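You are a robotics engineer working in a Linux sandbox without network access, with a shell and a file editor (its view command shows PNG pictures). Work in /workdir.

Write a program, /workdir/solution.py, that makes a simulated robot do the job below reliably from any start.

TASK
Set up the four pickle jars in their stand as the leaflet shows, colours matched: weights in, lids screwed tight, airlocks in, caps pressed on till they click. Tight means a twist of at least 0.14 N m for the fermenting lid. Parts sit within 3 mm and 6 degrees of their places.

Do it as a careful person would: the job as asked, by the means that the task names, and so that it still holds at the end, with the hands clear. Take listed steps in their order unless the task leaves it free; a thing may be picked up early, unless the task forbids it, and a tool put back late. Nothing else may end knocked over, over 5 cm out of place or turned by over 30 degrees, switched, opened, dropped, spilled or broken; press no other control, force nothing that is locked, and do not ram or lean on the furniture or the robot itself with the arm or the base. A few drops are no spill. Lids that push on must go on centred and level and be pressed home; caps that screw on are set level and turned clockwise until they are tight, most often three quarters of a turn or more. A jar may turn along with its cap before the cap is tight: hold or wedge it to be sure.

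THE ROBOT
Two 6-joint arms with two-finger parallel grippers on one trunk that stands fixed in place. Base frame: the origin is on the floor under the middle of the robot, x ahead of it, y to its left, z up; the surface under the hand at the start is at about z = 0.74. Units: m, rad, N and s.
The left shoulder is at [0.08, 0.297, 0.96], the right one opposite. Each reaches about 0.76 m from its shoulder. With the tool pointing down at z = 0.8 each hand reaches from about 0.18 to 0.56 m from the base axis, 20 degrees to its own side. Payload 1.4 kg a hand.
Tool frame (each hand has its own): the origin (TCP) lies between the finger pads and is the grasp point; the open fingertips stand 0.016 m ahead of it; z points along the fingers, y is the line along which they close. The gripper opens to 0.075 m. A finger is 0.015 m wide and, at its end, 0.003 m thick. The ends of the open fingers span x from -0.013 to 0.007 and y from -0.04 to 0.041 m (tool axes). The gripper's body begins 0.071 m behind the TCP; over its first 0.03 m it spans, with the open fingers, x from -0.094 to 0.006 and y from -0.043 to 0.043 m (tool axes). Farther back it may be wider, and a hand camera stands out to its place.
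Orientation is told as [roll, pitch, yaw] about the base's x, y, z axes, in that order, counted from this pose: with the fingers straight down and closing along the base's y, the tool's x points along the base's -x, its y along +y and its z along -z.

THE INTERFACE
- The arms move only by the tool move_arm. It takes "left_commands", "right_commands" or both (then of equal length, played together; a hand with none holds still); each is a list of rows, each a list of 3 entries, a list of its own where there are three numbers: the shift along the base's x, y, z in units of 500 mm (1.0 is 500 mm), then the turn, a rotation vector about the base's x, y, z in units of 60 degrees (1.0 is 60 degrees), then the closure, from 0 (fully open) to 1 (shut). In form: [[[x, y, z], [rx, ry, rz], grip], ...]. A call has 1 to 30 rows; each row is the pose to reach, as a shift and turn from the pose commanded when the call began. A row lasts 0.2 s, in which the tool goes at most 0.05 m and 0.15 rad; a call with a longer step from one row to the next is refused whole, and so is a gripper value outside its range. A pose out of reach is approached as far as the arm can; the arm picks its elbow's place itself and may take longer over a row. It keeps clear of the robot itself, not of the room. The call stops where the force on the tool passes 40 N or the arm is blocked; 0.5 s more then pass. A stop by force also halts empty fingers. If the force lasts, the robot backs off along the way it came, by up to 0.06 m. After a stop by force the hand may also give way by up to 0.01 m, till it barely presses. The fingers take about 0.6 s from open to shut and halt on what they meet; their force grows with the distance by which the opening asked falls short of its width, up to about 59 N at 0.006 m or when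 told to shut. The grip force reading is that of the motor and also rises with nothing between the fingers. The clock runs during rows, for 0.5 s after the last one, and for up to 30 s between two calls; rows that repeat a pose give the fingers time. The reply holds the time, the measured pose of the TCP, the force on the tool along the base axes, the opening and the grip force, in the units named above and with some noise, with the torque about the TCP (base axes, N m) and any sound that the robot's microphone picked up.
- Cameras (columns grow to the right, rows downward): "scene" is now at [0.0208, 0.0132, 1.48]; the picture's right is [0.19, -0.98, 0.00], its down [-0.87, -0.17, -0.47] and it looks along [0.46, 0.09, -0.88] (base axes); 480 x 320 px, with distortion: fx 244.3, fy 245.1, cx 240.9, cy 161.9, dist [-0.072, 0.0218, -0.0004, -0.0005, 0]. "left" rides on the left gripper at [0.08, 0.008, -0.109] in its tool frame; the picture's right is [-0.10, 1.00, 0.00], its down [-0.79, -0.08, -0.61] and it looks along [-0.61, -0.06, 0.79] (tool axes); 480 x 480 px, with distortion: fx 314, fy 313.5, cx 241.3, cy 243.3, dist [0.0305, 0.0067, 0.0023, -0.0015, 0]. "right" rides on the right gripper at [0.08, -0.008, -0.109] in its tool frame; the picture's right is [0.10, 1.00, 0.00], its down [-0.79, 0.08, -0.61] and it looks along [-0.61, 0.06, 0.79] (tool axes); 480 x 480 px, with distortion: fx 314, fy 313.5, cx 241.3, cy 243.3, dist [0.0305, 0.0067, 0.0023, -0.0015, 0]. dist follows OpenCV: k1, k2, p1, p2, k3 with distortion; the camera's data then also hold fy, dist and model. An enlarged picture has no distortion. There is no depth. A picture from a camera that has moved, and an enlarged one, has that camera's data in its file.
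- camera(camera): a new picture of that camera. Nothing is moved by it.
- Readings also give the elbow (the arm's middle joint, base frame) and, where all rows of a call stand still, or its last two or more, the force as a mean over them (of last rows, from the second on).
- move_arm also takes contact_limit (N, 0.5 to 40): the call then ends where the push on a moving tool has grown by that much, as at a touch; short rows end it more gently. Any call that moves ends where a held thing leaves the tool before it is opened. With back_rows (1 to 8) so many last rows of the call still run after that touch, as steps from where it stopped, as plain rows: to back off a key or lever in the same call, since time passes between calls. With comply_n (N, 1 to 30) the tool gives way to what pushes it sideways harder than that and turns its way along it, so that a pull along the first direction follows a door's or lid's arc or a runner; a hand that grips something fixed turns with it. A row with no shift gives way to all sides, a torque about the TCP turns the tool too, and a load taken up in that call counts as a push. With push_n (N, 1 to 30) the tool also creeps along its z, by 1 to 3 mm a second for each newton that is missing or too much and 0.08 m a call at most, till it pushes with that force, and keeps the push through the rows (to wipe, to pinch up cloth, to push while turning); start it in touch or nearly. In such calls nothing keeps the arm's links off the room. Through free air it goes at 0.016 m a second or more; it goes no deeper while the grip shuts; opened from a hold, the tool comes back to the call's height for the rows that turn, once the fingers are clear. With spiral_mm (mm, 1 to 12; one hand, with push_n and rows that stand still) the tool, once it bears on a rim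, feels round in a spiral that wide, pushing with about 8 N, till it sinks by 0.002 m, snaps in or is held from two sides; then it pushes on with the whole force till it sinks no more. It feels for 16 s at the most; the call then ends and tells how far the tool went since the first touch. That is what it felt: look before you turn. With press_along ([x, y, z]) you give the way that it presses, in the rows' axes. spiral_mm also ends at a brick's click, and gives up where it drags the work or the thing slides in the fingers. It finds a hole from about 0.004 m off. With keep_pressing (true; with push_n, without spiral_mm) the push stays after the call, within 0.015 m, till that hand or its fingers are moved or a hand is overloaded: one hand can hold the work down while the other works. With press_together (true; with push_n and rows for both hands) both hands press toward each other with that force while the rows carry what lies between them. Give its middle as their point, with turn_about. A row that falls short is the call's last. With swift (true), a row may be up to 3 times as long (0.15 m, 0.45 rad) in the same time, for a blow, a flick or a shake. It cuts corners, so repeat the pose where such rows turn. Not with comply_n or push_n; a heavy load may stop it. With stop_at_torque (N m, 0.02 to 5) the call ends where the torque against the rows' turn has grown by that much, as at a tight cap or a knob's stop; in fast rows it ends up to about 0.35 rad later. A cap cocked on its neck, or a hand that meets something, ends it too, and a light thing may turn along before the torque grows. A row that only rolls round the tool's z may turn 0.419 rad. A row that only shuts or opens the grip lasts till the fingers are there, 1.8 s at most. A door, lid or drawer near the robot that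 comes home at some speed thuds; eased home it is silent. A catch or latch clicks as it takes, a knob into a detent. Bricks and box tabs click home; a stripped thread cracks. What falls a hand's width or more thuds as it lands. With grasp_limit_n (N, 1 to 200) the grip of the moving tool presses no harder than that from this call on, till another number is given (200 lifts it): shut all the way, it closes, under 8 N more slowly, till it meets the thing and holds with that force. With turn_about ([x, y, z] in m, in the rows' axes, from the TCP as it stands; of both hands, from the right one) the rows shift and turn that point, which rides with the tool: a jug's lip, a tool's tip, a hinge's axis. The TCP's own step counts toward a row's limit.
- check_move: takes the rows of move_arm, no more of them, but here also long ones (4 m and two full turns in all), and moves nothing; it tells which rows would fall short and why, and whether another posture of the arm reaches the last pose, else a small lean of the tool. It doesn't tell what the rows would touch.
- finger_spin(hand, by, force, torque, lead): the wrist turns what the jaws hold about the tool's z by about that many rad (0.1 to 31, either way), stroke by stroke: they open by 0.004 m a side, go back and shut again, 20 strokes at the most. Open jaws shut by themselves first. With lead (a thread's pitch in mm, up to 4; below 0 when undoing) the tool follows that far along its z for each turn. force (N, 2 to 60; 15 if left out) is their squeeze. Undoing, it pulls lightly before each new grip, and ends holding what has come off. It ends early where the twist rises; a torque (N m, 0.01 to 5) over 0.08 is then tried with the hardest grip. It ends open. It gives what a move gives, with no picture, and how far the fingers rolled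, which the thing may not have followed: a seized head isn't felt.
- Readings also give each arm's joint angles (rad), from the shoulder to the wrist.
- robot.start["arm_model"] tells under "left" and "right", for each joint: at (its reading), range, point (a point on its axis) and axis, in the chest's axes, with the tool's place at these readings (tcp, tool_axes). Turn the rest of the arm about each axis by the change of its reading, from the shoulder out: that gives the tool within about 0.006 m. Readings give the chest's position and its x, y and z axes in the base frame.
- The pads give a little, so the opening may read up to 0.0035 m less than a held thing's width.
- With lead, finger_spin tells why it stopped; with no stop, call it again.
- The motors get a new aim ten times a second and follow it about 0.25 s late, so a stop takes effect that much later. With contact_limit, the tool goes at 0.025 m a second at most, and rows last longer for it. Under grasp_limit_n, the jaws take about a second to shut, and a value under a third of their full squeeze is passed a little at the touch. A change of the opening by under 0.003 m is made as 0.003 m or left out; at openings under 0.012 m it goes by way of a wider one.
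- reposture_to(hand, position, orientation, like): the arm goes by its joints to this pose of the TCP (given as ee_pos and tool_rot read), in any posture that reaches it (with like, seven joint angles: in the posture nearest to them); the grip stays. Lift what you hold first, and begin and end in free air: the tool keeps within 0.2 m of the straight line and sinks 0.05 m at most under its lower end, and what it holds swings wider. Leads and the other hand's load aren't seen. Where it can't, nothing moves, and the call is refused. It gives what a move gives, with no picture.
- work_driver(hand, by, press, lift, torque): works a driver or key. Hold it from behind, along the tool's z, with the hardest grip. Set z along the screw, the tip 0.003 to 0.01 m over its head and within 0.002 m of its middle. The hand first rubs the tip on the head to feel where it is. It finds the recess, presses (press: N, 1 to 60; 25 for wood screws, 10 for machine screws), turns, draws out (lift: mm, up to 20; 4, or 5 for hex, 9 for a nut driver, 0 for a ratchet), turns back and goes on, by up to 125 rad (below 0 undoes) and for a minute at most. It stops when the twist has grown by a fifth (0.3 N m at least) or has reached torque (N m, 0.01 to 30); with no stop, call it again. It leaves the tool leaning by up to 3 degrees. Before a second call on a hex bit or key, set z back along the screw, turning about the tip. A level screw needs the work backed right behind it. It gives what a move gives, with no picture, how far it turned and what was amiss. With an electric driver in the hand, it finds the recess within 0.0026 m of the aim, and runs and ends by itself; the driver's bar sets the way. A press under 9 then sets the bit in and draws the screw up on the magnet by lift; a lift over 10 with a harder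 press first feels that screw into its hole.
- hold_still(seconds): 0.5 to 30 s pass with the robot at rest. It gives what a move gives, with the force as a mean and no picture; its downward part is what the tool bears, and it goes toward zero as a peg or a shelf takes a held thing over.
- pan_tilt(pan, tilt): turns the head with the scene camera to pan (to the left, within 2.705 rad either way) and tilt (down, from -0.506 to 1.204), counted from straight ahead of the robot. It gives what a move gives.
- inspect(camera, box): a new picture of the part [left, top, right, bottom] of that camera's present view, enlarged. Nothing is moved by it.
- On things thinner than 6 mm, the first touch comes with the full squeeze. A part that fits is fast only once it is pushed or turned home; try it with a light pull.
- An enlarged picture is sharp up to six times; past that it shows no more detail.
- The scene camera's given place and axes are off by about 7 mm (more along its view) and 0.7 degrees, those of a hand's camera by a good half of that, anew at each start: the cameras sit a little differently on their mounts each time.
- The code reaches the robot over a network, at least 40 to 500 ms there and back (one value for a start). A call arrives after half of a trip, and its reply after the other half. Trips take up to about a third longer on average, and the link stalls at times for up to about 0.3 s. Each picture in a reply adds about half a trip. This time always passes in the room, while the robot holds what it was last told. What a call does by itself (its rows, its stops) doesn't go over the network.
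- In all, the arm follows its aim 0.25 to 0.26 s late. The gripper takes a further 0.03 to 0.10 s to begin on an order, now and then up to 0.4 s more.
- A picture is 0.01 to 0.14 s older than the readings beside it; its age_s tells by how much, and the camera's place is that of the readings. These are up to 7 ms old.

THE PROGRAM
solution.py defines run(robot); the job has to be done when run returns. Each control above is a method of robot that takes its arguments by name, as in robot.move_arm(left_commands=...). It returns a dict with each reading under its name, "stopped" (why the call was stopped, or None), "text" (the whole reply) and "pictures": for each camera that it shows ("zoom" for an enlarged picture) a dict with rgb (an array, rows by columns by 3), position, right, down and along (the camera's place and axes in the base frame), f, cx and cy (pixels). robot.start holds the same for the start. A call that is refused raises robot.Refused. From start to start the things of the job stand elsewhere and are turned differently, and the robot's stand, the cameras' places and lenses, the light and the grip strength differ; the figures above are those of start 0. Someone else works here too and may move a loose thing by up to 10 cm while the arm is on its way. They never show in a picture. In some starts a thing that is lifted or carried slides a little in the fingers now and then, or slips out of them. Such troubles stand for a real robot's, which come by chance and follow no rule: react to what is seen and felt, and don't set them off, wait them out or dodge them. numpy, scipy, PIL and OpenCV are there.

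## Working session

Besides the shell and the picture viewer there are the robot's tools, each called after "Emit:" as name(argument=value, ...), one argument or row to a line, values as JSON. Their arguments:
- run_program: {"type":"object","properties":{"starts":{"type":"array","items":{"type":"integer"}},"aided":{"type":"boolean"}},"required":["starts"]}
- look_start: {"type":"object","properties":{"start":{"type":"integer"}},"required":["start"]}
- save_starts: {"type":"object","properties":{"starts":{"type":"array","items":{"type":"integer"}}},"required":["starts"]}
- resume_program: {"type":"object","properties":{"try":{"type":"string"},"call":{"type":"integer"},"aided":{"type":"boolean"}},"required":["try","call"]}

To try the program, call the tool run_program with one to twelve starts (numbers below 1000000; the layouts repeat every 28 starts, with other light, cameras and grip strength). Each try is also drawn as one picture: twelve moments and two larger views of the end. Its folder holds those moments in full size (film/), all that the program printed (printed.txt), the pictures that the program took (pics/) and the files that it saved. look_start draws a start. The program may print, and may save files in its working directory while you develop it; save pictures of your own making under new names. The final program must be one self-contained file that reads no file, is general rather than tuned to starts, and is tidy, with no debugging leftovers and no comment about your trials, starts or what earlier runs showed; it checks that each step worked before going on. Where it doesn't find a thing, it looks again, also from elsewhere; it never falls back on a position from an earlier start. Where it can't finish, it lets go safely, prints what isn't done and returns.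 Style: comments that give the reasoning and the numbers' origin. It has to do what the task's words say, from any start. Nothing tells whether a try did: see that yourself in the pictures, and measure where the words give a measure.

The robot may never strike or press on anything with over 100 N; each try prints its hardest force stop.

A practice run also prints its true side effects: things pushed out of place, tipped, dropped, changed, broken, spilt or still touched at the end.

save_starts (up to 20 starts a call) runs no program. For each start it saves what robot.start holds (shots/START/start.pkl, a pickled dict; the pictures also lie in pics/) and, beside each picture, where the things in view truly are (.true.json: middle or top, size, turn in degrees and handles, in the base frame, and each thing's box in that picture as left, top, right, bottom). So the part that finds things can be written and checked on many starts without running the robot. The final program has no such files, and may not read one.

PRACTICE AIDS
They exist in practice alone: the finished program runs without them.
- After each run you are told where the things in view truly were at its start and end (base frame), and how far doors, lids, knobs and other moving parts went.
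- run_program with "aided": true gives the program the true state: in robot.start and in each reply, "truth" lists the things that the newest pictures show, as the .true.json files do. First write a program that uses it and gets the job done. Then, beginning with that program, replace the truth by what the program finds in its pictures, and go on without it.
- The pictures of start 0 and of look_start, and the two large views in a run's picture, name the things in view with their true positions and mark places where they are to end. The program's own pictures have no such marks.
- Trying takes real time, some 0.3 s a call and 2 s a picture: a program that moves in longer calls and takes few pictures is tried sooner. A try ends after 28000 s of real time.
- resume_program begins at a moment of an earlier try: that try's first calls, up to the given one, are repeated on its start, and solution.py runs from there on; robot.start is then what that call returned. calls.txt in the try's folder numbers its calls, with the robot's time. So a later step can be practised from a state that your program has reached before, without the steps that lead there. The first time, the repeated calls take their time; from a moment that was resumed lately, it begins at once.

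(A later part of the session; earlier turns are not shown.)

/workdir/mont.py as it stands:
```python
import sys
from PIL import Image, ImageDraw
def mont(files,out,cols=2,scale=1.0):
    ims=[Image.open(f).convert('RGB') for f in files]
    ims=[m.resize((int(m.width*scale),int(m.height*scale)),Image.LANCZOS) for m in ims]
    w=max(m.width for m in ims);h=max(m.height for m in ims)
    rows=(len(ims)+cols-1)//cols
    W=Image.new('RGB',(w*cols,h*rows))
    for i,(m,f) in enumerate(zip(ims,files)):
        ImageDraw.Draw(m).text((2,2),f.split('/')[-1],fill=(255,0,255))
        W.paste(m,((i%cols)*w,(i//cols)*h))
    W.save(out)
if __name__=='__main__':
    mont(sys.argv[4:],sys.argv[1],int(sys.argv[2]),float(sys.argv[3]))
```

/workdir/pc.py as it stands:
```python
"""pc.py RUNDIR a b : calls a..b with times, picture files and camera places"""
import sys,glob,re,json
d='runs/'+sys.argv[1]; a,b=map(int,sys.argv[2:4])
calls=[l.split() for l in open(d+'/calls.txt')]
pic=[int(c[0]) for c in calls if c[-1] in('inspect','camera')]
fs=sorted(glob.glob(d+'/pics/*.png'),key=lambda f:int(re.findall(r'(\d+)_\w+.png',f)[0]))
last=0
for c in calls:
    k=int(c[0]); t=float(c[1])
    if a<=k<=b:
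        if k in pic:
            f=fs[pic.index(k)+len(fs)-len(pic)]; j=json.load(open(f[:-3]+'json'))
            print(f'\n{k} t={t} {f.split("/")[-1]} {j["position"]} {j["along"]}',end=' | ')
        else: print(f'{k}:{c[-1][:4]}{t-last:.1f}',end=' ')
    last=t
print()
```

```bash
cd /workdir
cat runs/048_start350/printed.txt; ls runs/048_start350/pics | wc -l; ls runs/048_start350/pics | grep png | sort -n | tail -3; python3 pc.py 048_start350 95 150 | cut -c1-200
```

```text
stopped in row 5 (right hand): the held thing left the tool; the commanded pose is now the measured one; looking again
no jar is found that can be brought to its place; looking again
no jar is found that can be brought to its place; looking again
no jar is found that can be brought to its place; looking again
no jar is found that can be brought to its place; looking again
no jar is found that can be brought to its place; looking again
no jar is found that can be brought to its place; looking again
no jar is found that can be brought to its place; looking again
no jar is found that can be brought to its place; looking again
no jar is found that can be brought to its place; looking again
Not done: green jar, green weight, green lid, green airlock, green cap
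928
1289_zoom.png
1291_zoom.png
1293_zoom.png
95:move2.6 96:move1.6 
97 t=188.1 118_zoom.png [0.5289, -0.3537, 0.8939] [0.9351, 0.0535, -0.3503] | 98:move4.3 
99 t=192.6 121_zoom.png [0.4645, -0.2127, 0.916] [0.4573, 0.8166, -0.3523] | 
100 t=192.8 122_zoom.png [0.0314, -0.0, 1.4895] [0.5802, -0.0003, -0.8145] | 101:move1.6 
102 t=194.5 124_zoom.png [0.4643, -0.2129, 0.8944] [0.459, 0.8176, -0.3476] | 
103 t=194.8 125_zoom.png [0.0314, -0.0, 1.4895] [0.5802, -0.0003, -0.8145] | 104:move1.1 105:move1.0 106:move2.3 107:move1.6 108:move1.2 109:move1.4 110:move2.5 
111 t=206.0 134_zoom.png [0.464, -0.2148, 0.9359] [0.4598, 0.8141, -0.3548] | 
112 t=206.3 135_zoom.png [0.0313, -0.0, 1.4895] [0.5802, -0.0003, -0.8145] | 113:move2.2 114:move5.5 
115 t=214.1 138_zoom.png [0.2361, -0.4196, 0.9192] [0.8643, -0.3622, -0.349] | 
116 t=214.3 139_zoom.png [0.0313, -0.0, 1.4895] [0.5802, -0.0003, -0.8145] | 117:move1.2 118:move2.2 
119 t=217.9 143_zoom.png [0.2352, -0.4212, 0.8644] [0.8598, -0.3647, -0.3576] | 120:move2.9 121:move1.6 
122 t=222.5 146_zoom.png [0.2356, -0.421, 0.8923] [0.8605, -0.3638, -0.3569] | 123:move1.9 124:hold2.1 125:repo0.9 
126 t=227.5 151_zoom.png [0.2404, -0.4215, 0.9882] [0.8715, -0.3701, -0.3216] | 127:move3.3 
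128 t=230.9 153_zoom.png [0.0313, -0.0, 1.4895] [0.5802, -0.0003, -0.8145] | 
129 t=231.1 154_zoom.png [0.0313, -0.0, 1.4895] [0.5802, -0.0003, -0.8145] | 
130 t=231.3 155_zoom.png [0.0313, -0.0, 1.4895] [0.5802, -0.0003, -0.8145] | 
131 t=231.5 156_zoom.png [0.0313, -0.0, 1.4895] [0.5802, -0.0003, -0.8145] | 
132 t=231.7 157_zoom.png [0.0313, -0.0, 1.4895] [0.5802, -0.0003, -0.8145] | 
133 t=231.9 158_zoom.png [0.0313, -0.0, 1.4895] [0.5802, -0.0003, -0.8145] | 
134 t=232.7 159_zoom.png [0.0313, -0.0, 1.4895] [0.5802, -0.0003, -0.8145] | 135:move9.1 
136 t=241.9 162_zoom.png [0.248, 0.1654, 1.0716] [0.4264, -0.4977, -0.7553] | 137:move2.9 
138 t=244.9 164_zoom.png [0.2455, 0.0645, 1.0336] [0.7233, -0.3086, -0.6177] | 139:move3.9 
140 t=248.9 166_zoom.png [0.3468, 0.3217, 1.0642] [0.4438, -0.435, -0.7834] | 141:move3.6 
142 t=252.7 168_zoom.png [0.2469, 0.3382, 1.0502] [0.5648, 0.002, -0.8252] | 143:move2.7 
144 t=255.6 171_zoom.png [0.3004, 0.4562, 1.0471] [0.6644, 0.1471, -0.7328] | 145:move4.3 
146 t=260.1 173_zoom.png [0.3947, 0.2517, 1.0024] [0.8555, -0.2504, -0.4532] | 147:move5.3 148:move5.1 
149 t=270.6 177_zoom.png [0.2462, -0.1804, 1.0708] [0.4343, 0.5169, -0.7378] | 150:move2.9 
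```

```bash
cd /workdir && cat src/f_survey.py
```

```text
# ------------------------------------------------------------------------------------------------
# Looking: finding things that are not yet known, and measuring those that are.
# ------------------------------------------------------------------------------------------------

# These lie between what a thing scores and what bare table or another thing does.
SEEN = 0.42  # the share of its edges that confirms a known thing
FOUND, KEPT = 0.48, 0.42  # the vote that proves a new one, and the one that keeps it
# For each kind: the height and the radius of the patch of colour that hints at it.
HINT = {"jar": (0.07, 0.02), "lid": (0.016, 0.028), "weight": (0.009, 0.018), "airlock": (0.046, 0.011),
        "cap": (0.013, 0.015)}


def likeness(rgb, paint):
    """From 0 to 1: how near each pixel is to a paint. Hue varies least with the light, so it counts most."""
    hue, strength, value = cv2.split(cv2.cvtColor(rgb.astype(np.float32) + 4, cv2.COLOR_RGB2HSV))
    own_hue, own_strength, own_value = cv2.cvtColor(np.float32([[paint]]) + 4, cv2.COLOR_RGB2HSV)[0, 0]
    off = (np.square(((hue - own_hue + 180) % 360 - 180) / 20 * min(1.0, own_strength / 0.45))
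           + np.square((strength - own_strength) / (0.13 + 0.22 * own_strength))
           + np.square(np.log(value / own_value) / 0.4))
    return np.exp(-0.5 * off)


def disc(radius):
    return cv2.getStructuringElement(cv2.MORPH_ELLIPSE, (2 * int(radius) + 1,) * 2)


def largest_patch(mask):
    count, labels, stats, _ = cv2.connectedComponentsWithStats(mask.astype(np.uint8))
    return labels == (1 + np.argmax(stats[1:, cv2.CC_STAT_AREA]) if count > 1 else -1)


def pixels_of(mask):
    return np.argwhere(mask)[:, ::-1]


def patches(picture, paint, radius, where=True):
    """Pixels in the middle of patches of this colour and about this radius, the plainest first."""
    size = radius * picture.f / norm(picture.on_plane(picture.size * [0.5, 0.6], TABLE_Z) - picture.pose.p)
    alike = cv2.GaussianBlur(likeness(picture.rgb, paint) * ((picture.hidden == 0) & where), (0, 0), 0.55 * size)
    peaks = pixels_of((alike > 0.2) & (alike >= cv2.dilate(alike, np.ones((2 * int(size) + 1,) * 2))))
    return peaks[np.argsort(-alike[peaks[:, 1], peaks[:, 0]])]


def lying(point, heading, kind):
    """The pose of a thing on its side, with its middle over point and its top toward heading."""
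    R = about(2, heading) @ about(1, np.pi / 2)
    return Pose(np.r_[point[:2], TABLE_Z + RADIUS[kind]] - R[:, 2] * HEIGHT[kind] / 2, R)


def end_for_end(kind, pose):
    """A lying thing turned round about its plainest mark, the airlock's ring or the jar's band."""
    return pose @ Pose(2 * UP * {"airlock": 0.045, "jar": 0.0417}[kind], about(0, np.pi))


def envelope(kind, margin=0.0):
    """Points round a thing's foot and top, in its own frame."""
    return np.array([[(RADIUS[kind] + margin) * np.cos(a), (RADIUS[kind] + margin) * np.sin(a), z]
                     for a in np.arange(8) * np.pi / 4 for z in (-margin, HEIGHT[kind] + margin)])


def resting(picture, kind, pose):
    """The pose on the table that looks the same in this picture."""
    pixel = picture.project(pose(UP * HEIGHT[kind] / 2))
    if is_lying(pose):
        return lying(picture.on_plane(pixel, TABLE_Z + RADIUS[kind]), np.arctan2(*pose.z[1::-1]), kind)
    return Pose(picture.on_plane(pixel, TABLE_Z + HEIGHT[kind] / 2) - UP * HEIGHT[kind] / 2)


def agreement(picture, kind, colour, pose, others):
    """From 0 to 1: how well the colours within a thing's outline are those expected."""
    corners = picture.project(pose(envelope(kind)))
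    pixels = lattice(*np.linspace(corners.min(0), corners.max(0), 24).T, [0])[:, :2]
    pixels = pixels[picture.shows(pixels)]
    if len(pixels) < 40:
        return 0.0
    rays, behind = picture.rays(pixels), picture.backdrop(picture.on_plane(pixels, TABLE_Z))
    expected = cast(picture.pose.p, rays, [(kind, colour, pose)] + others, behind)[1]
    own = np.abs(expected - cast(picture.pose.p, rays, others, behind)[1]).sum(1) > 1
    off = (picture.sample(pixels[:, None], 0.8)[:, 0] - expected @ OPPONENT.T)[own] / (45, 25, 35)
    return float(np.exp(-0.5 * np.square(off).sum(1)).mean()) if own.any() else 0.0


def covers(picture, kind, pose, other):
    """Whether most of a thing at the other pose would show within the outline of one at this pose."""
    outlines = [cv2.convexHull(picture.project(each(envelope(kind))).astype(np.float32)) for each in (pose, other)]
    return cv2.intersectConvexConvex(*outlines)[0] > 0.6 * cv2.contourArea(outlines[1])


class Block:
    """An obstacle: a rectangle (middle, heading, half sides), widened by radius, solid up to top.
    It may lean toward its heading, by so much for each metre of height."""
    lean = 0.0

    def __init__(self, middle, heading, half, top, radius=0.0):
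        self.middle, self.heading, self.half = np.array(middle[:2], float), heading, np.array(half, float)
        self.top, self.radius = top, radius

    @classmethod
    def around(cls, points, top):
        middle, sides, angle = cv2.minAreaRect(points[:, :2].astype(np.float32))
        return cls(middle, angle * DEG, np.array(sides) / 2, top)

    def outside(self, points):
        """How far the points lie outside it, seen from above; negative within."""
        over = np.abs((np.asarray(points)[..., :2] - self.middle) @ about(2, self.heading)[:2, :2]) - self.half
        return np.linalg.norm(np.maximum(over, 0), axis=-1) + np.minimum(over.max(-1), 0) - self.radius


def block_of(thing):
    pose = thing.pose
    if thing.kind == "stand":
        return Block(pose((STAND_LOW + STAND_HIGH) / 2), np.arctan2(*pose.R[1::-1, 0]),
                     (STAND_HIGH - STAND_LOW)[:2] / 2, TABLE_Z + STAND_HIGH[2])
    height, radius = HEIGHT[thing.kind], RADIUS[thing.kind]
    if is_lying(pose):
        return Block(thing.middle, np.arctan2(*pose.z[1::-1]), (height / 2, radius), thing.middle[2] + radius)
    return Block(thing.middle, 0, (0, 0), pose.p[2] + height, radius)


class World:
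    def __init__(self, robot, arm_type):
        self.robot, self.belief = robot, Belief()
        self.arms = {hand: arm_type(self, hand, robot.start) for hand in SIDE}
        self.stand = Thing(self.belief, "stand")
        self.things = [self.stand] + [Thing(self.belief, kind, colour if kind in ("jar", "lid") else None)
                                      for kind in HEIGHT for colour in COLOURS]
        self.head = self.leaflet = self.rack = None
        self.table = Block((0.6, 0), 0, (0.35, 0.7), TABLE_Z)  # a first guess, until it is seen

    def known(self, kind=None):
        return [thing for thing in self.things if thing.local is not None and kind in (None, thing.kind)]

    def parts(self):
        return [thing for thing in self.known() if thing is not self.stand]

    def seated(self, kind, colour):
        if kind == "stand":
            return self.stand
        return next((thing for thing in self.known(kind) if thing.seat == colour), None)

    def stack(self, colour):
        return [thing for thing in self.known() if thing.seat == colour]

    def read(self, reading):
        for arm in self.arms.values():
            arm.read(reading)

    def scene(self, without=None):
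        scene = [(thing.kind, thing.colour, thing.pose) for thing in self.known() if thing is not without]
        if self.rack:
            heading = self.rack.heading + np.argmax(self.rack.half) * np.pi / 2
            scene.append(("rack", None, Pose(np.r_[self.rack.middle, TABLE_Z], about(2, heading))))
        return scene

    def enlarge(self, camera, box):
        return self.robot.inspect(camera=camera.hand, box=box)["pictures"]["zoom"]

    def prepare(self, data, camera):
        """Mark where the robot hides the view, and even out the light by the table's colour."""
        picture = Picture(data)
        picture.pose, picture.backdrop = camera.view()[0], self.backdrop
        # The plate's edge may lie up to 35 mm farther out. There, only what is dark grey is taken for it.
        picture.hide(PLATE + [0.035, 0, 0])
        smooth = cv2.blur(picture.rgb, (3, 3))
        picture.hidden &= cv2.dilate(np.uint8((smooth.max(2) < 140) & (np.ptp(smooth, axis=2) < 30)), disc(3))
        hulls = [hull for arm in self.arms.values() for hull in arm.hulls(arm is not camera)]
        for hull in hulls + [PLATE]:
            picture.hide(hull)
        grid = lattice(np.arange(8, picture.size[0], 12), np.arange(8, picture.size[1], 12), [0])[:, :2].astype(int)
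        grid = grid[picture.shows(grid) & (self.table.outside(picture.on_plane(grid, TABLE_Z)) < -0.02)]
        colours = picture.rgb[grid[:, 1], grid[:, 0]].astype(float)
        colours = colours[(colours[:, 2] > 1.12 * colours[:, 0]) & (colours[:, 2] > colours[:, 1])]
        if len(colours) > 60:  # the table's sheen shifts its colour, so only half of a cast is taken out
            gain = np.log(PAINT["table"] / np.median(colours, axis=0))
            camera.gain = np.exp(np.clip((gain + gain.mean()) / 2, -0.6, 0.9))
        # Burnt-out white has to stay white, so the curve bends at the middle.
        curve = np.dstack([np.interp(np.arange(256), (0, 150 / max(gain, 1), 255), (0, 150 * min(gain, 1), 255))
                           for gain in camera.gain])
        picture.rgb = cv2.LUT(picture.rgb, curve.astype(np.uint8))
        return picture

    def backdrop(self, points):
        """The colour seen toward these points of the table's plane: the table's, or that of leaflet and walls."""
        pale = self.table.outside(points) > 0
        if self.leaflet:
            pale |= self.leaflet.outside(points) < -0.005
        return np.where(pale[:, None], np.array(PAINT["wall"], float), PAINT["table"])

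    def through_hand(self, arm):
        picture = self.prepare(self.enlarge(arm, [0, 0, 480, 480]), arm)
        arm.calibrate_mount(picture)
        return picture

    def through_head(self, point, zoom):
        return self.prepare(self.enlarge(self.head, self.head.box(point, zoom)), self.head)

    def panorama(self):
        """The table in six enlarged pictures, joined into one."""
        head = self.head
        f, centre, size = 2.9 * head.f, np.array([800.0, 340.0]), (1600, 690)
        joined, filled = np.zeros(size[::-1] + (3,), np.uint8), np.zeros(size[::-1], bool)
        for left, top in itertools.product((8, 162, 316), (58, 166)):
            data = self.enlarge(head, [left, top, left + 162, top + 110])
            tile = self.prepare(data, head)
            move = np.c_[f / tile.f * np.eye(2), centre - f / tile.f * tile.centre]
            tile = cv2.warpAffine(np.dstack([tile.rgb, 255 - 255 * tile.hidden]), move, size)
            whole = tile[..., 3] == 255
            joined[whole], filled = tile[whole, :3], filled | whole
        picture = Picture(dict(data, rgb=joined, f=f, cx=centre[0], cy=centre[1]))
        picture.pose, picture.backdrop, picture.hidden[~filled] = head.pose, self.backdrop, 1
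        return picture

    def measure(self, picture, camera, thing):
        """Fit a known thing and learn from it. True if seen, False if surely not there, else None."""
        eye, eye_slopes = camera.view()
        picture.pose = eye
        pose, slopes = thing.frame()
        distance = (thing.middle - eye.p) @ eye.z
        slopes = slopes - carried(eye_slopes, pose.p - eye.p)
        # No fit is trusted beyond 0.15 mm plus a quarter of a pixel.
        floor = 1.5e-4 + 0.25 * distance / picture.f
        floor = np.diag([floor] * 3 + [floor / (0.15 if thing is self.stand else 0.03)] * 3) ** 2
        expected = slopes @ self.belief.cov @ slopes.T + floor
        radius = min(70, 2 * np.sqrt(np.trace((2 * expected + thing.freedom())[:3, :3]) / 2) * picture.f / distance)
        # Distance shows only in a thing's size: to a pixel, or to five where fingers hide its sides.
        depth = (5 if thing.holder else 1) * distance ** 2 / (picture.f * 2 * RADIUS.get(thing.kind, STAND_HIGH[0]))
        ray = np.r_[depth * unit(thing.middle - eye.p), 0, 0, 0]
        floor, expected = floor + np.outer(ray, ray), expected + np.outer(ray, ray)
        fit = Fit(picture, thing.kind, thing.colour, pose, self.scene(thing), 2 * expected + thing.freedom(), radius)
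        trace("   ", camera.hand, thing, fit.count, round(fit.in_view, 2), round(fit.score, 2), np.round(pose.twist_to(fit.pose) * ([1e3] * 3 + [57] * 3), 1))
        # The wider the search, the better a chance match can be; the stand's straight edges match easily.
        # A held airlock may have the leaflet behind it, against which its clear shell hardly shows.
        faint = thing.kind == "airlock" and thing.holder is camera
        bounds = (0.62, 0.75) if thing is self.stand else (0.33 if faint else SEEN, 0.65)
        least = np.interp(radius * distance / picture.f, (0.015, 0.04), bounds)
        seated = isinstance(thing.parent, Thing)
        if fit.count < 20 or fit.score < least:
            blurred = seated and fit.score > 0.3  # by the glass and the neighbours in the stand
            clear = fit.in_view > 0.7 and fit.count >= 40 and self.unhidden(eye, thing) and not blurred
            return False if clear else None
        pull = fit.information @ pose.twist_to(fit.pose) + fit.pull
        jump = np.linalg.solve(np.eye(6) + fit.information @ expected, pull)
        if jump @ expected @ jump > 16:  # more than four sigmas: the thing has shifted, or the fit is wrong
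            if seated or (thing.holder and camera is self.head):  # the head sees little of what a hand holds
                return True
            thing.loosen(thing.freedom())
        blunt = np.linalg.inv(np.eye(6) + fit.information @ floor)
        self.belief.update(slopes, blunt @ fit.information, blunt @ pull)
        return True

    def unhidden(self, eye, thing):
        if thing is self.stand:
            return False
        across = RADIUS[thing.kind] * np.array([-0.7, 0.7])
        points = thing.pose(lattice(across, across, HEIGHT[thing.kind] * np.array([0.2, 0.9])))
        depth = cast(eye.p, unit(points - eye.p), self.scene(thing))[0]
        return np.mean(depth > np.linalg.norm(points - eye.p, axis=1)) > 0.7

    def turn_round(self, picture, thing):
        """A lying thing fits fairly well end for end, too. If a close picture suits that better, it is taken so."""
        poses = thing.pose, end_for_end(thing.kind, thing.pose)
        prior, radius = spread(0.004, 0.002, DEG, 3 * DEG), 0.008 * picture.f / norm(thing.middle - picture.pose.p)
        own, other = (Fit(picture, thing.kind, thing.colour, pose, self.scene(thing), prior, radius) for pose in poses)
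        trace("REP ends", thing, own.count, round(own.score, 2), other.count, round(other.score, 2))
        better = min(own.count, other.count) > 100 and other.score > own.score + 0.04
        if better:
            thing.put(poses[1], sliding(thing.kind, poses[1], 0.004))
        return better

    def observe(self, picture, camera, first=(), most=21):
        """Measure the things in view, the given ones first, then the plainest. Returns each one's verdict."""
        def plainness(thing):
            return norm(thing.middle - picture.pose.p) / RADIUS.get(thing.kind, 0.1)

        def in_view(thing):
            margin = -0.6 * picture.f * RADIUS.get(thing.kind, 0.2) / norm(thing.middle - picture.pose.p)
            pixel = picture.project(thing.middle)
            return ((thing.middle - picture.pose.p) @ picture.pose.z > 0.05
                    and (pixel > margin).all() and (pixel < picture.size - margin).all())

        rest = sorted((thing for thing in self.known() if thing not in first), key=plainness)
        chosen = [thing for thing in list(first) + rest if in_view(thing)][:most]
        return {thing: self.measure(picture, camera, thing) for thing in chosen}

    def align(self, picture, arm):
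        """Large corrections are not linear, so a first pass only brings an arm's model near the truth.

        Round things of a colour of their own come first: a wide search can't mistake them."""
        cov, head, poses = self.belief.cov.copy(), self.head.pose, [thing.local for thing in self.things]
        self.observe(picture, arm, self.known("lid") + self.known("jar"), 7)
        self.belief.cov, self.head.pose = cov, head
        for thing, pose in zip(self.things, poses):
            thing.local = pose

    def map_room(self, picture):
        """The table, and the white leaflet that stands on it."""
        top = (likeness(picture.rgb, PAINT["table"]) > 0.33).astype(np.uint8)
        top = largest_patch(cv2.morphologyEx(top, cv2.MORPH_OPEN, disc(3)))
        self.table = Block.around(picture.on_plane(pixels_of(top), TABLE_Z), TABLE_Z)
        paper = ((likeness(picture.rgb, PAINT["white"]) > 0.3) & self.over_table(picture)).astype(np.uint8)
        paper = cv2.morphologyEx(paper, cv2.MORPH_CLOSE, disc(3))
        paper = largest_patch(cv2.morphologyEx(paper, cv2.MORPH_OPEN, np.ones((7, 45))))  # wider than any part
        if paper.sum() > 2000:
            hull = picture.on_plane(cv2.convexHull(pixels_of(paper))[:, 0], TABLE_Z)
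            sides = [(a, b) for a, b in zip(hull, np.roll(hull, 1, 0)) if a[0] + b[0] < 2 * hull[:, 0].max() - 0.08]
            a, b = max(sides, key=lambda side: abs(side[0][1] - side[1][1]))  # its foot
            R = rot(swing(EYE[1], (a - b) * np.sign(a[1] - b[1])))
            foot = (hull - a) @ R
            ends = foot[foot[:, 0] < 0.04, 1]
            self.leaflet = Block(a + R @ [0.1, (ends.min() + ends.max()) / 2, 0], np.arctan2(R[1, 0], R[0, 0]),
                                 (0.105, np.ptp(ends) / 2 + 0.01), TABLE_Z + 0.4)
            self.leaflet.lean = 0.5  # its outline shows it to lean back by 28 to 31 degrees

    def over_table(self, picture):
        return (self.table.outside(picture.floor()) < -0.01) & (picture.hidden == 0)

    def find_rack(self, picture):
        """The low, dark wooden rack is whatever brown on the table no known thing accounts for."""
        red, blue = picture.rgb[..., 0], picture.rgb[..., 2]
        brown = ((red > blue) & (red < 190) & self.over_table(picture)).astype(np.uint8)
        for thing in self.parts():
            corners = picture.project(thing.pose(envelope(thing.kind, 0.005)))
            cv2.fillConvexPoly(brown, cv2.convexHull(corners.astype(np.int32)), 0)
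        for block in filter(None, [self.leaflet, *map(block_of, self.known("stand"))]):
            brown[block.outside(picture.floor()) < 0.03] = 0
        brown = cv2.morphologyEx(brown, cv2.MORPH_OPEN, disc(4))
        count, labels, stats, middles = cv2.connectedComponentsWithStats(brown)
        areas = stats[:, cv2.CC_STAT_AREA] * (np.arange(count) > 0)
        if areas.max() > 600:  # a pixel is about a millimetre here; things before it may cut it into pieces
            pieces = np.flatnonzero((areas > 250) & (np.abs(middles - middles[np.argmax(areas)]) < (190, 40)).all(1))
            # Its top and its front show; either end may be hidden.
            points = picture.on_plane(pixels_of(np.isin(labels, pieces)), TABLE_Z + RACK_HIGH[2] / 2)
            self.rack = Block.around(points, TABLE_Z + RACK_HIGH[2])
            half, length = self.rack.half, np.argmax(self.rack.half)
            half[length] = max(half[length], 2 * RACK_HIGH[0] - half[length])
            half[1 - length] = max(RACK_HIGH[1], half[1 - length] - 0.007)

    def find_stand(self, picture):
        """Two of its labels, patches of their colours at the right distance, give a guess to fit."""
        labels = {colour: picture.on_plane(patches(picture, PAINT[colour], 0.007)[:20], TABLE_Z + STAND_HIGH[2])
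                  for colour in COLOURS}
        guesses, best, prior = [stand.pose for stand in self.known("stand")], None, spread(0.02, 0.01, DEG, 0.05)
        for a, b in sorted(itertools.combinations(COLOURS, 2), key=lambda pair: POCKET_X[pair[0]] - POCKET_X[pair[1]]):
            for first, last in itertools.product(labels[a], labels[b]):
                if abs(norm(last - first) / (POCKET_X[b] - POCKET_X[a]) - 1) < 0.15:
                    R = about(2, np.arctan2(*(last - first)[1::-1]))
                    between = [(POCKET_X[a] + POCKET_X[b]) / 2, LABEL_Y, STAND_HIGH[2]]
                    guesses.append(Pose((first + last) / 2 - R @ between, R))
            fits = [Fit(picture, "stand", None, guess, self.scene(self.stand), prior, 20) for guess in guesses]
            guesses, best = [], max(filter(None, fits + [best]), key=lambda fit: fit.score, default=None)
            if best and best.score > 0.7:
                break
        trace("stand", best and best.score)
        if best and best.score > FOUND + 0.1 and best.count > 100:
            foot = picture.on_plane(picture.project(best.pose.p), TABLE_Z)
            flat = Pose(foot, rot(swing(best.pose.z, UP)) @ best.pose.R)
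            if self.stand.local is None or norm(self.stand.pose.twist_to(flat) * [1, 1, 0, 0, 0, 0.2]) > 0.012:
                self.stand.put(flat, sliding("stand", flat, 0.02))

    def hints(self, picture, kind, colour):
        """Points of the table over which a patch of this thing's colour lies."""
        name = colour or {"weight": "clay", "airlock": "white", "cap": "orange"}[kind]
        paint = (PICKLE if kind == "jar" else PAINT)[name]
        height, radius = HINT[kind]
        pale = self.leaflet and kind in ("airlock", "weight")  # these would merge with the paper
        peaks = patches(picture, paint, radius, self.leaflet.outside(picture.floor()) > 0 if pale else True)
        points = picture.on_plane(peaks, TABLE_Z + height)
        free = self.table.outside(points) < -0.005
        if self.leaflet:
            free &= self.leaflet.outside(points) > 0
        if pale:  # before the leaflet only the lower part shows against the table
            cut = self.leaflet.outside(picture.on_plane(peaks, TABLE_Z)) < 0.025
            return np.vstack([points[free], picture.on_plane(peaks[free & cut], TABLE_Z + height / 2)])
        return points[free]

    def taken(self, kind, pose):
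        """Whether a thing at this pose would lie within a known one."""
        axis = pose(np.outer((0.1, 0.5, 0.9), UP) * HEIGHT[kind])
        blocks = [block_of(thing) for thing in self.known() if not thing.holder]
        return any(block.outside(axis).min() < 0.5 * RADIUS[kind] for block in blocks)

    def try_hint(self, picture, kind, colour, point):
        """Poses at which a thing near this point fits the picture, upright or on its side."""
        reach = picture.f / norm(point - picture.pose.p)
        guess = Pose(np.r_[point[:2], TABLE_Z])
        fits = [Fit(picture, kind, colour, guess, self.scene(), spread(0.015, 0.003, DEG), 0.018 * reach)]
        if fits[0].score < 0.8 and kind in ("airlock", "jar"):
            point = picture.on_plane(picture.project(point), TABLE_Z + RADIUS[kind])
            guesses = [lying(point, heading, kind) for heading in np.arange(0, 360, 15) * DEG]
            edges = [Edges(picture, kind, colour, guess, [], 24) for guess in guesses]
            scores = np.array([each.search(0.028 * reach)[1] if len(each) > 12 else 0 for each in edges])
            prior = spread(0.015, 0.003, DEG, 0.2)
            for guess in (guesses[i] for i in np.argsort(-scores)[:2] if scores[i] > 0.35):
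                fits.append(Fit(picture, kind, colour, guess, self.scene(), prior, 0.028 * reach))
                guess = end_for_end(kind, resting(picture, kind, fits[-1].pose))
                fits.append(Fit(picture, kind, colour, guess, self.scene(), prior, 0.008 * reach))
        poses = [resting(picture, kind, fit.pose) for fit in fits if fit.score > SEEN and fit.count >= 40]
        return [pose for pose in poses if self.table.outside(pose.p) < 0 and not self.taken(kind, pose)]

    def vote(self, pictures, kind, colour, pose, others):
        """How well edges and colours bear a pose out, over all pictures that show it apart from its like."""
        total, weights = 0.0, 0.1
        for picture in pictures:
            if any(covers(picture, kind, other, pose) for like, own, other in others if (like, own) == (kind, colour)):
                continue
            radius = 0.005 * picture.f / norm(pose.p - picture.pose.p)
            fit = Fit(picture, kind, colour, pose, others, spread(0.002, 0.001, 0.5 * DEG), radius)
            weight = min(1.0, fit.count / 100)
            if weight:
                total += weight * np.sqrt(fit.score * agreement(picture, kind, colour, fit.pose, others))
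                weights += weight
        return total / weights - 0.05 * is_lying(pose)

    def review(self, pictures):
        """Give up loose things that these pictures, taken together, don't bear out."""
        for thing in sorted(self.parts(), key=lambda thing: not is_lying(thing.pose)):
            vote = self.vote(pictures, thing.kind, thing.colour, thing.pose, self.scene(thing))
            trace("  review", thing, thing.pose.p, round(vote, 2))
            if thing.seat is None and vote < KEPT:
                thing.forget()

    def search(self, pictures):
        """Try the missing things at their hints. Plain ones go first, so that they can't pass for others."""
        plain = ("lid", "cap", "weight")
        for kinds, least in ((plain, FOUND + 0.08), (("jar", "airlock") + plain, FOUND)):
            for kind, colour in itertools.product(kinds, (None,) + COLOURS):
                vacant = [t for t in self.things if (t.kind, t.colour) == (kind, colour) and t.local is None]
                poses = [pose for picture in pictures if vacant for point in self.hints(picture, kind, colour)[:16]
                         if not self.taken(kind, Pose(point)) for pose in self.try_hint(picture, kind, colour, point)]
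                votes = [self.vote(pictures, kind, colour, pose, self.scene()) for pose in poses]
                for i in np.argsort(votes)[::-1]:
                    trace("  cand", kind, colour, round(votes[i], 2), least, poses[i].p, is_lying(poses[i]), len(vacant))
                    if (vacant and votes[i] > least and not self.taken(kind, poses[i])
                            and self.vote(pictures, kind, colour, poses[i], self.scene()) > least):
                        vacant.pop().put(poses[i], sliding(kind, poses[i], 0.004))

    def search_again(self, pictures, seated):
        """Search for what is missing. These things are only given up as seated if they show elsewhere."""
        self.search(pictures)
        states = {thing: (thing.local, thing.parent, thing.seat, thing.fast) for thing in seated if thing.seat}
        for thing in states:
            thing.forget()
        if states:
            self.search(pictures)
        for thing, state in states.items():
            if thing.local is None and (state[1].seat or state[1] is self.stand):
                thing.local, thing.parent, thing.seat, thing.fast = state
```

```bash
cd /workdir && python3 pc.py 048_start350 149 175 | cut -c1-120; python3 mont.py /tmp/m.png 3 0.9 runs/048_start350/pics/{146,151,158,157}_zoom.png; cat sn.py; cat mk.py
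```

```text
149 t=270.6 177_zoom.png [0.2462, -0.1804, 1.0708] [0.4343, 0.5169, -0.7378] | 150:move2.9 
151 t=273.6 179_zoom.png [0.2428, -0.0784, 1.0321] [0.736, 0.3231, -0.5948] | 152:move3.9 
153 t=277.6 181_zoom.png [0.3448, -0.3345, 1.064] [0.4512, 0.4408, -0.7759] | 154:move3.7 
155 t=281.6 183_zoom.png [0.2438, -0.3548, 1.0504] [0.5937, -0.0002, -0.8047] | 156:move2.9 
157 t=284.7 185_zoom.png [0.2942, -0.4721, 1.0466] [0.6776, -0.1412, -0.7218] | 158:move4.4 
159 t=289.2 188_zoom.png [0.3948, -0.2677, 1.0044] [0.8669, 0.2591, -0.4258] | 160:move4.7 161:move9.5 162:move4.1 
163 t=307.6 193_zoom.png [0.2889, 0.4337, 0.8254] [0.9427, 0.1443, 0.3007] | 
164 t=307.9 194_zoom.png [0.0313, -0.0, 1.4895] [0.5802, -0.0003, -0.8145] | 165:move1.1 166:move2.9 
167 t=312.0 197_zoom.png [0.2849, 0.433, 0.7691] [0.943, 0.1494, 0.2973] | 168:move1.2 169:move3.0 170:move2.0 
171 t=318.4 201_zoom.png [0.2887, 0.4335, 0.7984] [0.9453, 0.136, 0.2963] | 172:move6.8 173:move4.4 
174 t=329.8 205_zoom.png [0.3993, -0.1797, 0.8273] [0.9492, -0.1249, 0.289] | 
175 t=330.0 206_zoom.png [0.0314, -0.0, 1.4895] [0.5802, -0.0003, -0.8145] | 
"""offline access to a run's snapshots, pictures and log"""
from dv import *
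import dv,io,zlib
dv.record=dv.check=dv.snapshot=lambda *a:None
class Un(pickle.Unpickler):
    def persistent_load(s,i): return None if i=='ROBOT' else getattr(dv,i)
def state(run,n):
    S=pickle.load(open(f'runs/{run}/states.pkl','rb')); return Un(io.BytesIO(zlib.decompress(S[n]))).load()
def log(run): return {n:(name,k,d) for n,name,k,d in pickle.load(open(f'runs/{run}/log.pkl','rb'))}
def data(run,n,L=None):
    d=dict(list((L or log(run))[n][2]['pictures'].values())[0]); d['rgb']=cv2.imread(f'runs/{run}/p{n:04d}.jpg')[...,::-1].copy(); return d
class End(Exception): pass
class Replay:
    """serves a run's logged replies in order; the calls must come in the same order"""
    Refused=RuntimeError
    def __init__(s,run,n=0,last=10**9):
        s.run,s.L,s.n,s.last=run,log(run),n,last
        if n==0:
            s.start=s.L[0][2]
            for c,p in s.start['pictures'].items(): p['rgb']=np.zeros((320 if c=='scene' else 480,480,3),np.uint8)
        Replay.me=s
    def __getattr__(s,name):
        def call(**k):
            s.n+=1
            if s.n not in s.L or s.n>s.last: raise End()
            nm,kk,d=s.L[s.n]; assert nm==name,(s.n,nm,name)
            if name in('inspect','camera'): return dict(d,pictures={list(d['pictures'])[0]:data(s.run,s.n,s.L)})
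            return d
        return call
def truth(L):
    T=[]
    for n in sorted(L):
        for t in L[n][2].get('truth') or []:
            if not any(norm(np.array(u['centre'])-t['centre'])<0.02 for u in T): T.append(t)
    return T
def errors(W,T):
    E=[];P=[]
    for t in W.known():
        m=t.pose((0,-0.007,0.0135)) if t.kind=='stand' else t.middle
        x=min(T,key=lambda x:norm(np.array(x['centre'])-m))
        if norm(np.array(x['centre'])-m)<0.03: E.append((m-x['centre'])[:2]); P.append(m[:2]-[0.5,0])
    E,P=np.array(E),np.array(P)
    A=np.vstack([np.c_[np.ones(len(P)),0*P[:,0],-P[:,1],P[:,0]],np.c_[0*P[:,0],np.ones(len(P)),P[:,0],P[:,1]]]); b=np.r_[E[:,0],E[:,1]]
    x=np.linalg.lstsq(A,b,rcond=None)[0]; r=b-A@x
    return f'shift {x[:2]*1e3} rot {x[2]*57:.2f} scale {x[3]*100:.2f}% rms {r.std()*1e3:.2f} max {abs(r).max()*1e3:.1f}'
"""mk.py final | mk.py exp.py [run call]  (exp.py defines main(robot); with run+call, STATE holds the snapshot)"""
import sys,glob,re,pickle,base64
s=''.join(open(f).read() for f in sorted(glob.glob('/workdir/src/*.py')))
if sys.argv[1]=='final':
    s=re.sub(r'^ *(trace|snapshot|check|record)\(.*\n','',s,flags=re.M)
else:
    s=s.replace('\ndef run(robot):','\ndef run_job(robot):')+open('dev.py').read()+open(sys.argv[1]).read(); n=0
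    if len(sys.argv)>2:
        n=int(sys.argv[3]); s+='\nSTATE=%r\n'%base64.b64encode(pickle.load(open(f'runs/{sys.argv[2]}/states.pkl','rb'))[n]).decode()
    s+=f'\ndef run(robot): harness(robot,main,{n})\n'
compile(s,'solution.py','exec'); open('/workdir/solution.py','w').write(s)
```

View /tmp/m.png

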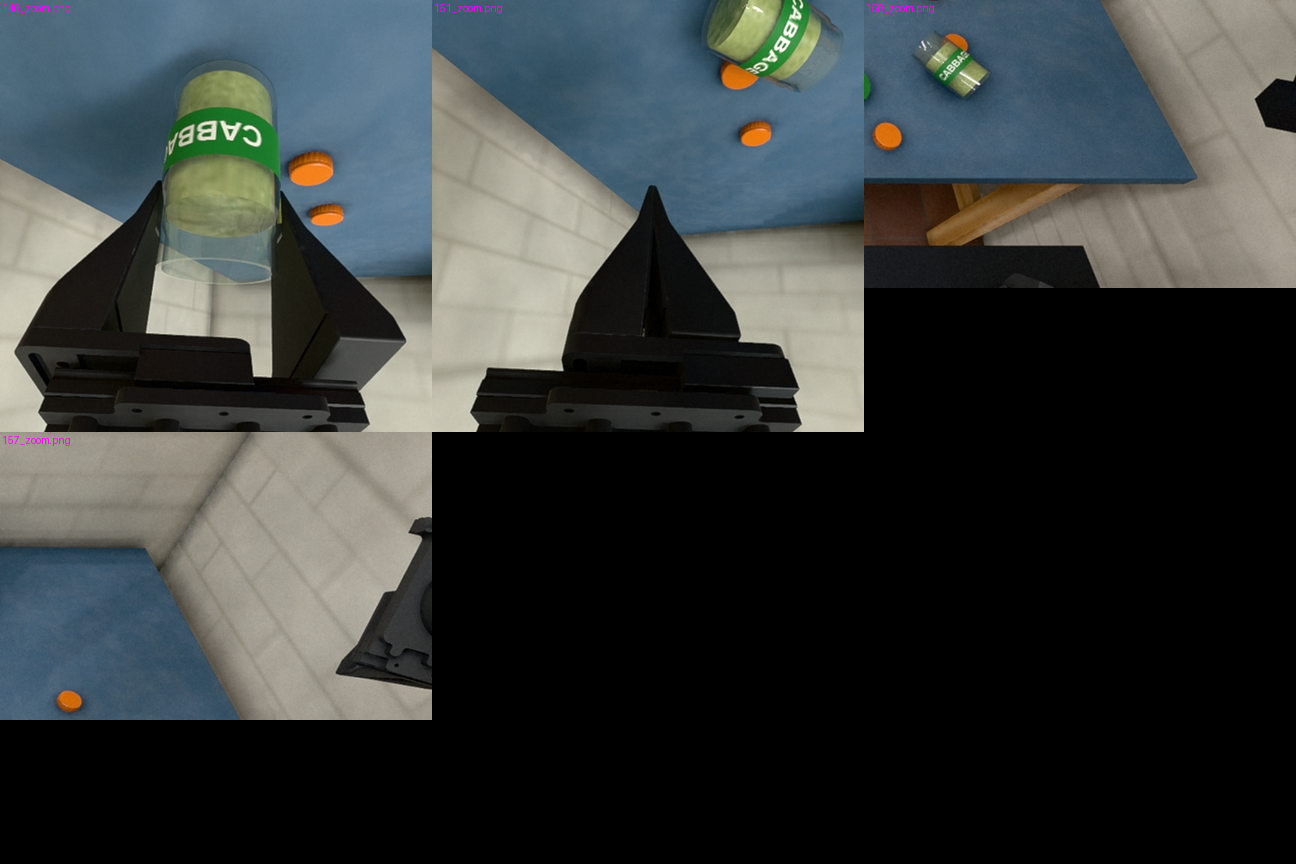

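```bash
cd /workdir && python3 pc.py 048_start350 186 300 | cut -c1-150 | awk 'NR%1==0' | sed -e 's/\[0.031[0-9], -0.0, 1.4895\] \[0.5802, -0.0003, -0.8145\]/HEAD/' | grep -v "HEAD | $" | cut -c1-130 | head -50; echo; python3 pc.py 048_start350 1130 1228 | sed -e 's/\[0.031[0-9], -0.0, 1.4895\] \[0.5802, -0.0003, -0.8145\]/HEAD/' | grep -v "HEAD | $" | cut -c1-130 | head -30
```

```text
186:move1.0 187:hold3.1 188:move1.0 189:hold3.2 190:move1.0 191:hold3.1 192:move2.0 193:move1.1 194:move1.2 
195 t=358.3 227_zoom.png [0.3969, -0.178, 0.8004] [0.9475, -0.132, 0.2912] | 
196 t=358.6 228_zoom.png HEAD | 197:move1.1 198:move1.1 199:move1.0 200:move1.0 201:move1.0 202:move1.1 2
210 t=374.3 243_zoom.png [0.4004, -0.1764, 0.7965] [0.938, -0.1267, 0.3225] | 
211 t=374.6 244_zoom.png HEAD | 212:move1.1 213:move1.0 214:move1.1 215:move1.0 216:move1.0 217:move1.0 2
226 t=392.7 260_zoom.png [0.3988, -0.1739, 0.8465] [0.9389, -0.1471, 0.3112] | 
228 t=393.7 262_zoom.png [0.3989, -0.1739, 0.8466] [0.9388, -0.1469, 0.3114] | 229:move6.7 230:move4.9 
237 t=407.2 272_zoom.png HEAD | 238:move7.9 
239 t=415.2 274_zoom.png [0.2485, 0.1656, 1.0719] [0.4206, -0.5035, -0.7547] | 240:move2.8 
241 t=418.1 276_zoom.png [0.2452, 0.0642, 1.0336] [0.7209, -0.3048, -0.6225] | 242:move3.9 
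243 t=422.1 279_zoom.png [0.3446, 0.3216, 1.064] [0.4468, -0.4332, -0.7828] | 244:move3.7 
245 t=425.9 281_zoom.png [0.2461, 0.3384, 1.0504] [0.5674, 0.0008, -0.8234] | 246:move2.7 
247 t=428.7 283_zoom.png [0.2983, 0.4571, 1.0486] [0.6666, 0.1459, -0.731] | 248:move4.4 
249 t=433.2 285_zoom.png [0.3939, 0.2513, 0.9987] [0.8501, -0.2485, -0.4644] | 250:move5.6 251:move5.2 
252 t=444.2 288_zoom.png [0.2478, -0.1795, 1.0698] [0.4324, 0.5174, -0.7385] | 253:move2.8 
254 t=447.1 291_zoom.png [0.2438, -0.0759, 1.0335] [0.7362, 0.3274, -0.5924] | 255:move4.1 
256 t=451.3 293_zoom.png [0.3457, -0.3359, 1.0624] [0.4547, 0.4445, -0.7718] | 257:move3.7 
258 t=455.1 295_zoom.png [0.2434, -0.3552, 1.0486] [0.5944, 0.0016, -0.8041] | 259:move2.9 
260 t=458.2 297_zoom.png [0.2963, -0.4746, 1.048] [0.6801, -0.1393, -0.7198] | 261:move4.3 
262 t=462.6 299_zoom.png [0.3949, -0.2677, 1.0029] [0.8645, 0.2611, -0.4296] | 263:move4.8 
270 t=475.7 308_zoom.png HEAD | 271:move7.1 
272 t=482.9 310_zoom.png [0.2479, 0.1651, 1.0697] [0.421, -0.5018, -0.7556] | 273:move2.9 
274 t=485.9 312_zoom.png [0.2468, 0.0639, 1.0333] [0.7232, -0.3034, -0.6204] | 275:move3.9 
276 t=489.9 314_zoom.png [0.3451, 0.3218, 1.0637] [0.4399, -0.4333, -0.7866] | 277:move3.7 
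278 t=493.7 316_zoom.png [0.2458, 0.3387, 1.0513] [0.5642, 0.0006, -0.8256] | 279:move2.7 
280 t=496.6 318_zoom.png [0.2989, 0.4581, 1.0474] [0.6654, 0.1478, -0.7317] | 281:move4.3 
282 t=501.0 321_zoom.png [0.3947, 0.2519, 1.0027] [0.855, -0.248, -0.4555] | 283:move5.4 284:move5.3 
285 t=511.8 324_zoom.png [0.2463, -0.1797, 1.0711] [0.4326, 0.5172, -0.7385] | 286:move2.9 
287 t=514.8 326_zoom.png [0.2429, -0.0768, 1.0303] [0.7358, 0.3267, -0.5932] | 288:move3.9 
289 t=518.8 328_zoom.png [0.3443, -0.3357, 1.0641] [0.4561, 0.4443, -0.7711] | 290:move3.7 
291 t=522.6 330_zoom.png [0.243, -0.3556, 1.0496] [0.5921, -0.0003, -0.8058] | 292:move3.0 
293 t=525.8 332_zoom.png [0.295, -0.4732, 1.0489] [0.6845, -0.1434, -0.7148] | 294:move4.3 
295 t=530.2 335_zoom.png [0.3942, -0.268, 1.0024] [0.8649, 0.262, -0.4282] | 296:move4.8 


1136 t=1927.6 1200_zoom.png HEAD | 1137:move7.3 
1138 t=1935.0 1202_zoom.png [0.2465, 0.1651, 1.0736] [0.4228, -0.4987, -0.7566] | 1139:move2.9 
1140 t=1938.0 1204_zoom.png [0.2447, 0.063, 1.0332] [0.7243, -0.3033, -0.6191] | 1141:move3.9 
1142 t=1942.0 1206_zoom.png [0.3438, 0.3216, 1.0625] [0.4339, -0.4279, -0.7929] | 1143:move3.6 
1144 t=1945.8 1208_zoom.png [0.2471, 0.3378, 1.0509] [0.5607, 0.0073, -0.828] | 1145:move2.7 
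1146 t=1948.7 1210_zoom.png [0.2992, 0.4572, 1.0512] [0.6709, 0.1534, -0.7255] | 1147:move4.2 
1148 t=1953.0 1212_zoom.png [0.3954, 0.2511, 1.0008] [0.8545, -0.243, -0.4592] | 1149:move5.6 1150:move5.2 
1151 t=1964.0 1215_zoom.png [0.2489, -0.179, 1.0691] [0.4239, 0.5261, -0.7373] | 1152:move2.9 
1153 t=1967.0 1217_zoom.png [0.2437, -0.0773, 1.0343] [0.7324, 0.3305, -0.5953] | 1154:move4.1 
1155 t=1971.3 1219_zoom.png [0.3466, -0.337, 1.0629] [0.4567, 0.4505, -0.7671] | 1156:move3.6 
1157 t=1975.0 1221_zoom.png [0.244, -0.3551, 1.0486] [0.5909, 0.0095, -0.8066] | 1158:move2.8 
1159 t=1978.0 1223_zoom.png [0.2952, -0.474, 1.0473] [0.6881, -0.1303, -0.7139] | 1160:move4.3 
1161 t=1982.4 1226_zoom.png [0.3942, -0.2675, 1.0024] [0.8599, 0.2672, -0.435] | 1162:move4.9 
1169 t=1997.9 1234_zoom.png HEAD | 1170:move7.2 
1171 t=2005.2 1236_zoom.png [0.2482, 0.1655, 1.0719] [0.424, -0.4981, -0.7563] | 1172:move2.9 
1173 t=2008.2 1238_zoom.png [0.2445, 0.0636, 1.0338] [0.7279, -0.2992, -0.6169] | 1174:move3.9 
1175 t=2012.2 1240_zoom.png [0.3457, 0.322, 1.0651] [0.4428, -0.4314, -0.7861] | 1176:move3.6 
1177 t=2016.0 1242_zoom.png [0.2472, 0.3375, 1.0511] [0.5608, 0.0056, -0.828] | 1178:move2.7 
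1179 t=2018.8 1244_zoom.png [0.2995, 0.4573, 1.0507] [0.6698, 0.153, -0.7267] | 1180:move4.2 
1181 t=2023.1 1246_zoom.png [0.3944, 0.2501, 1.0] [0.8478, -0.2439, -0.4709] | 1182:move5.6 1183:move5.5 
1184 t=2034.3 1249_zoom.png [0.2479, -0.1802, 1.07] [0.4291, 0.5249, -0.7351] | 1185:move2.9 
1186 t=2037.4 1251_zoom.png [0.2441, -0.0779, 1.0318] [0.7333, 0.3283, -0.5954] | 1187:move3.9 
1188 t=2041.4 1253_zoom.png [0.3458, -0.3376, 1.0626] [0.4476, 0.4485, -0.7737] | 1189:move3.7 
1190 t=2045.2 1255_zoom.png [0.2434, -0.3561, 1.049] [0.5915, 0.0074, -0.8063] | 1191:move3.0 
1192 t=2048.3 1257_zoom.png [0.2962, -0.4747, 1.0477] [0.6873, -0.1337, -0.714] | 1193:move4.3 
1194 t=2052.8 1259_zoom.png [0.3955, -0.2671, 1.0011] [0.8608, 0.2703, -0.4312] | 1195:move4.8 
1202 t=2068.1 1267_zoom.png HEAD | 1203:move7.2 
1204 t=2075.5 1269_zoom.png [0.2475, 0.1656, 1.0744] [0.4254, -0.4988, -0.7551] | 1205:move2.8 
1206 t=2078.4 1271_zoom.png [0.2453, 0.0632, 1.0359] [0.7252, -0.3005, -0.6196] | 1207:move4.0 
```

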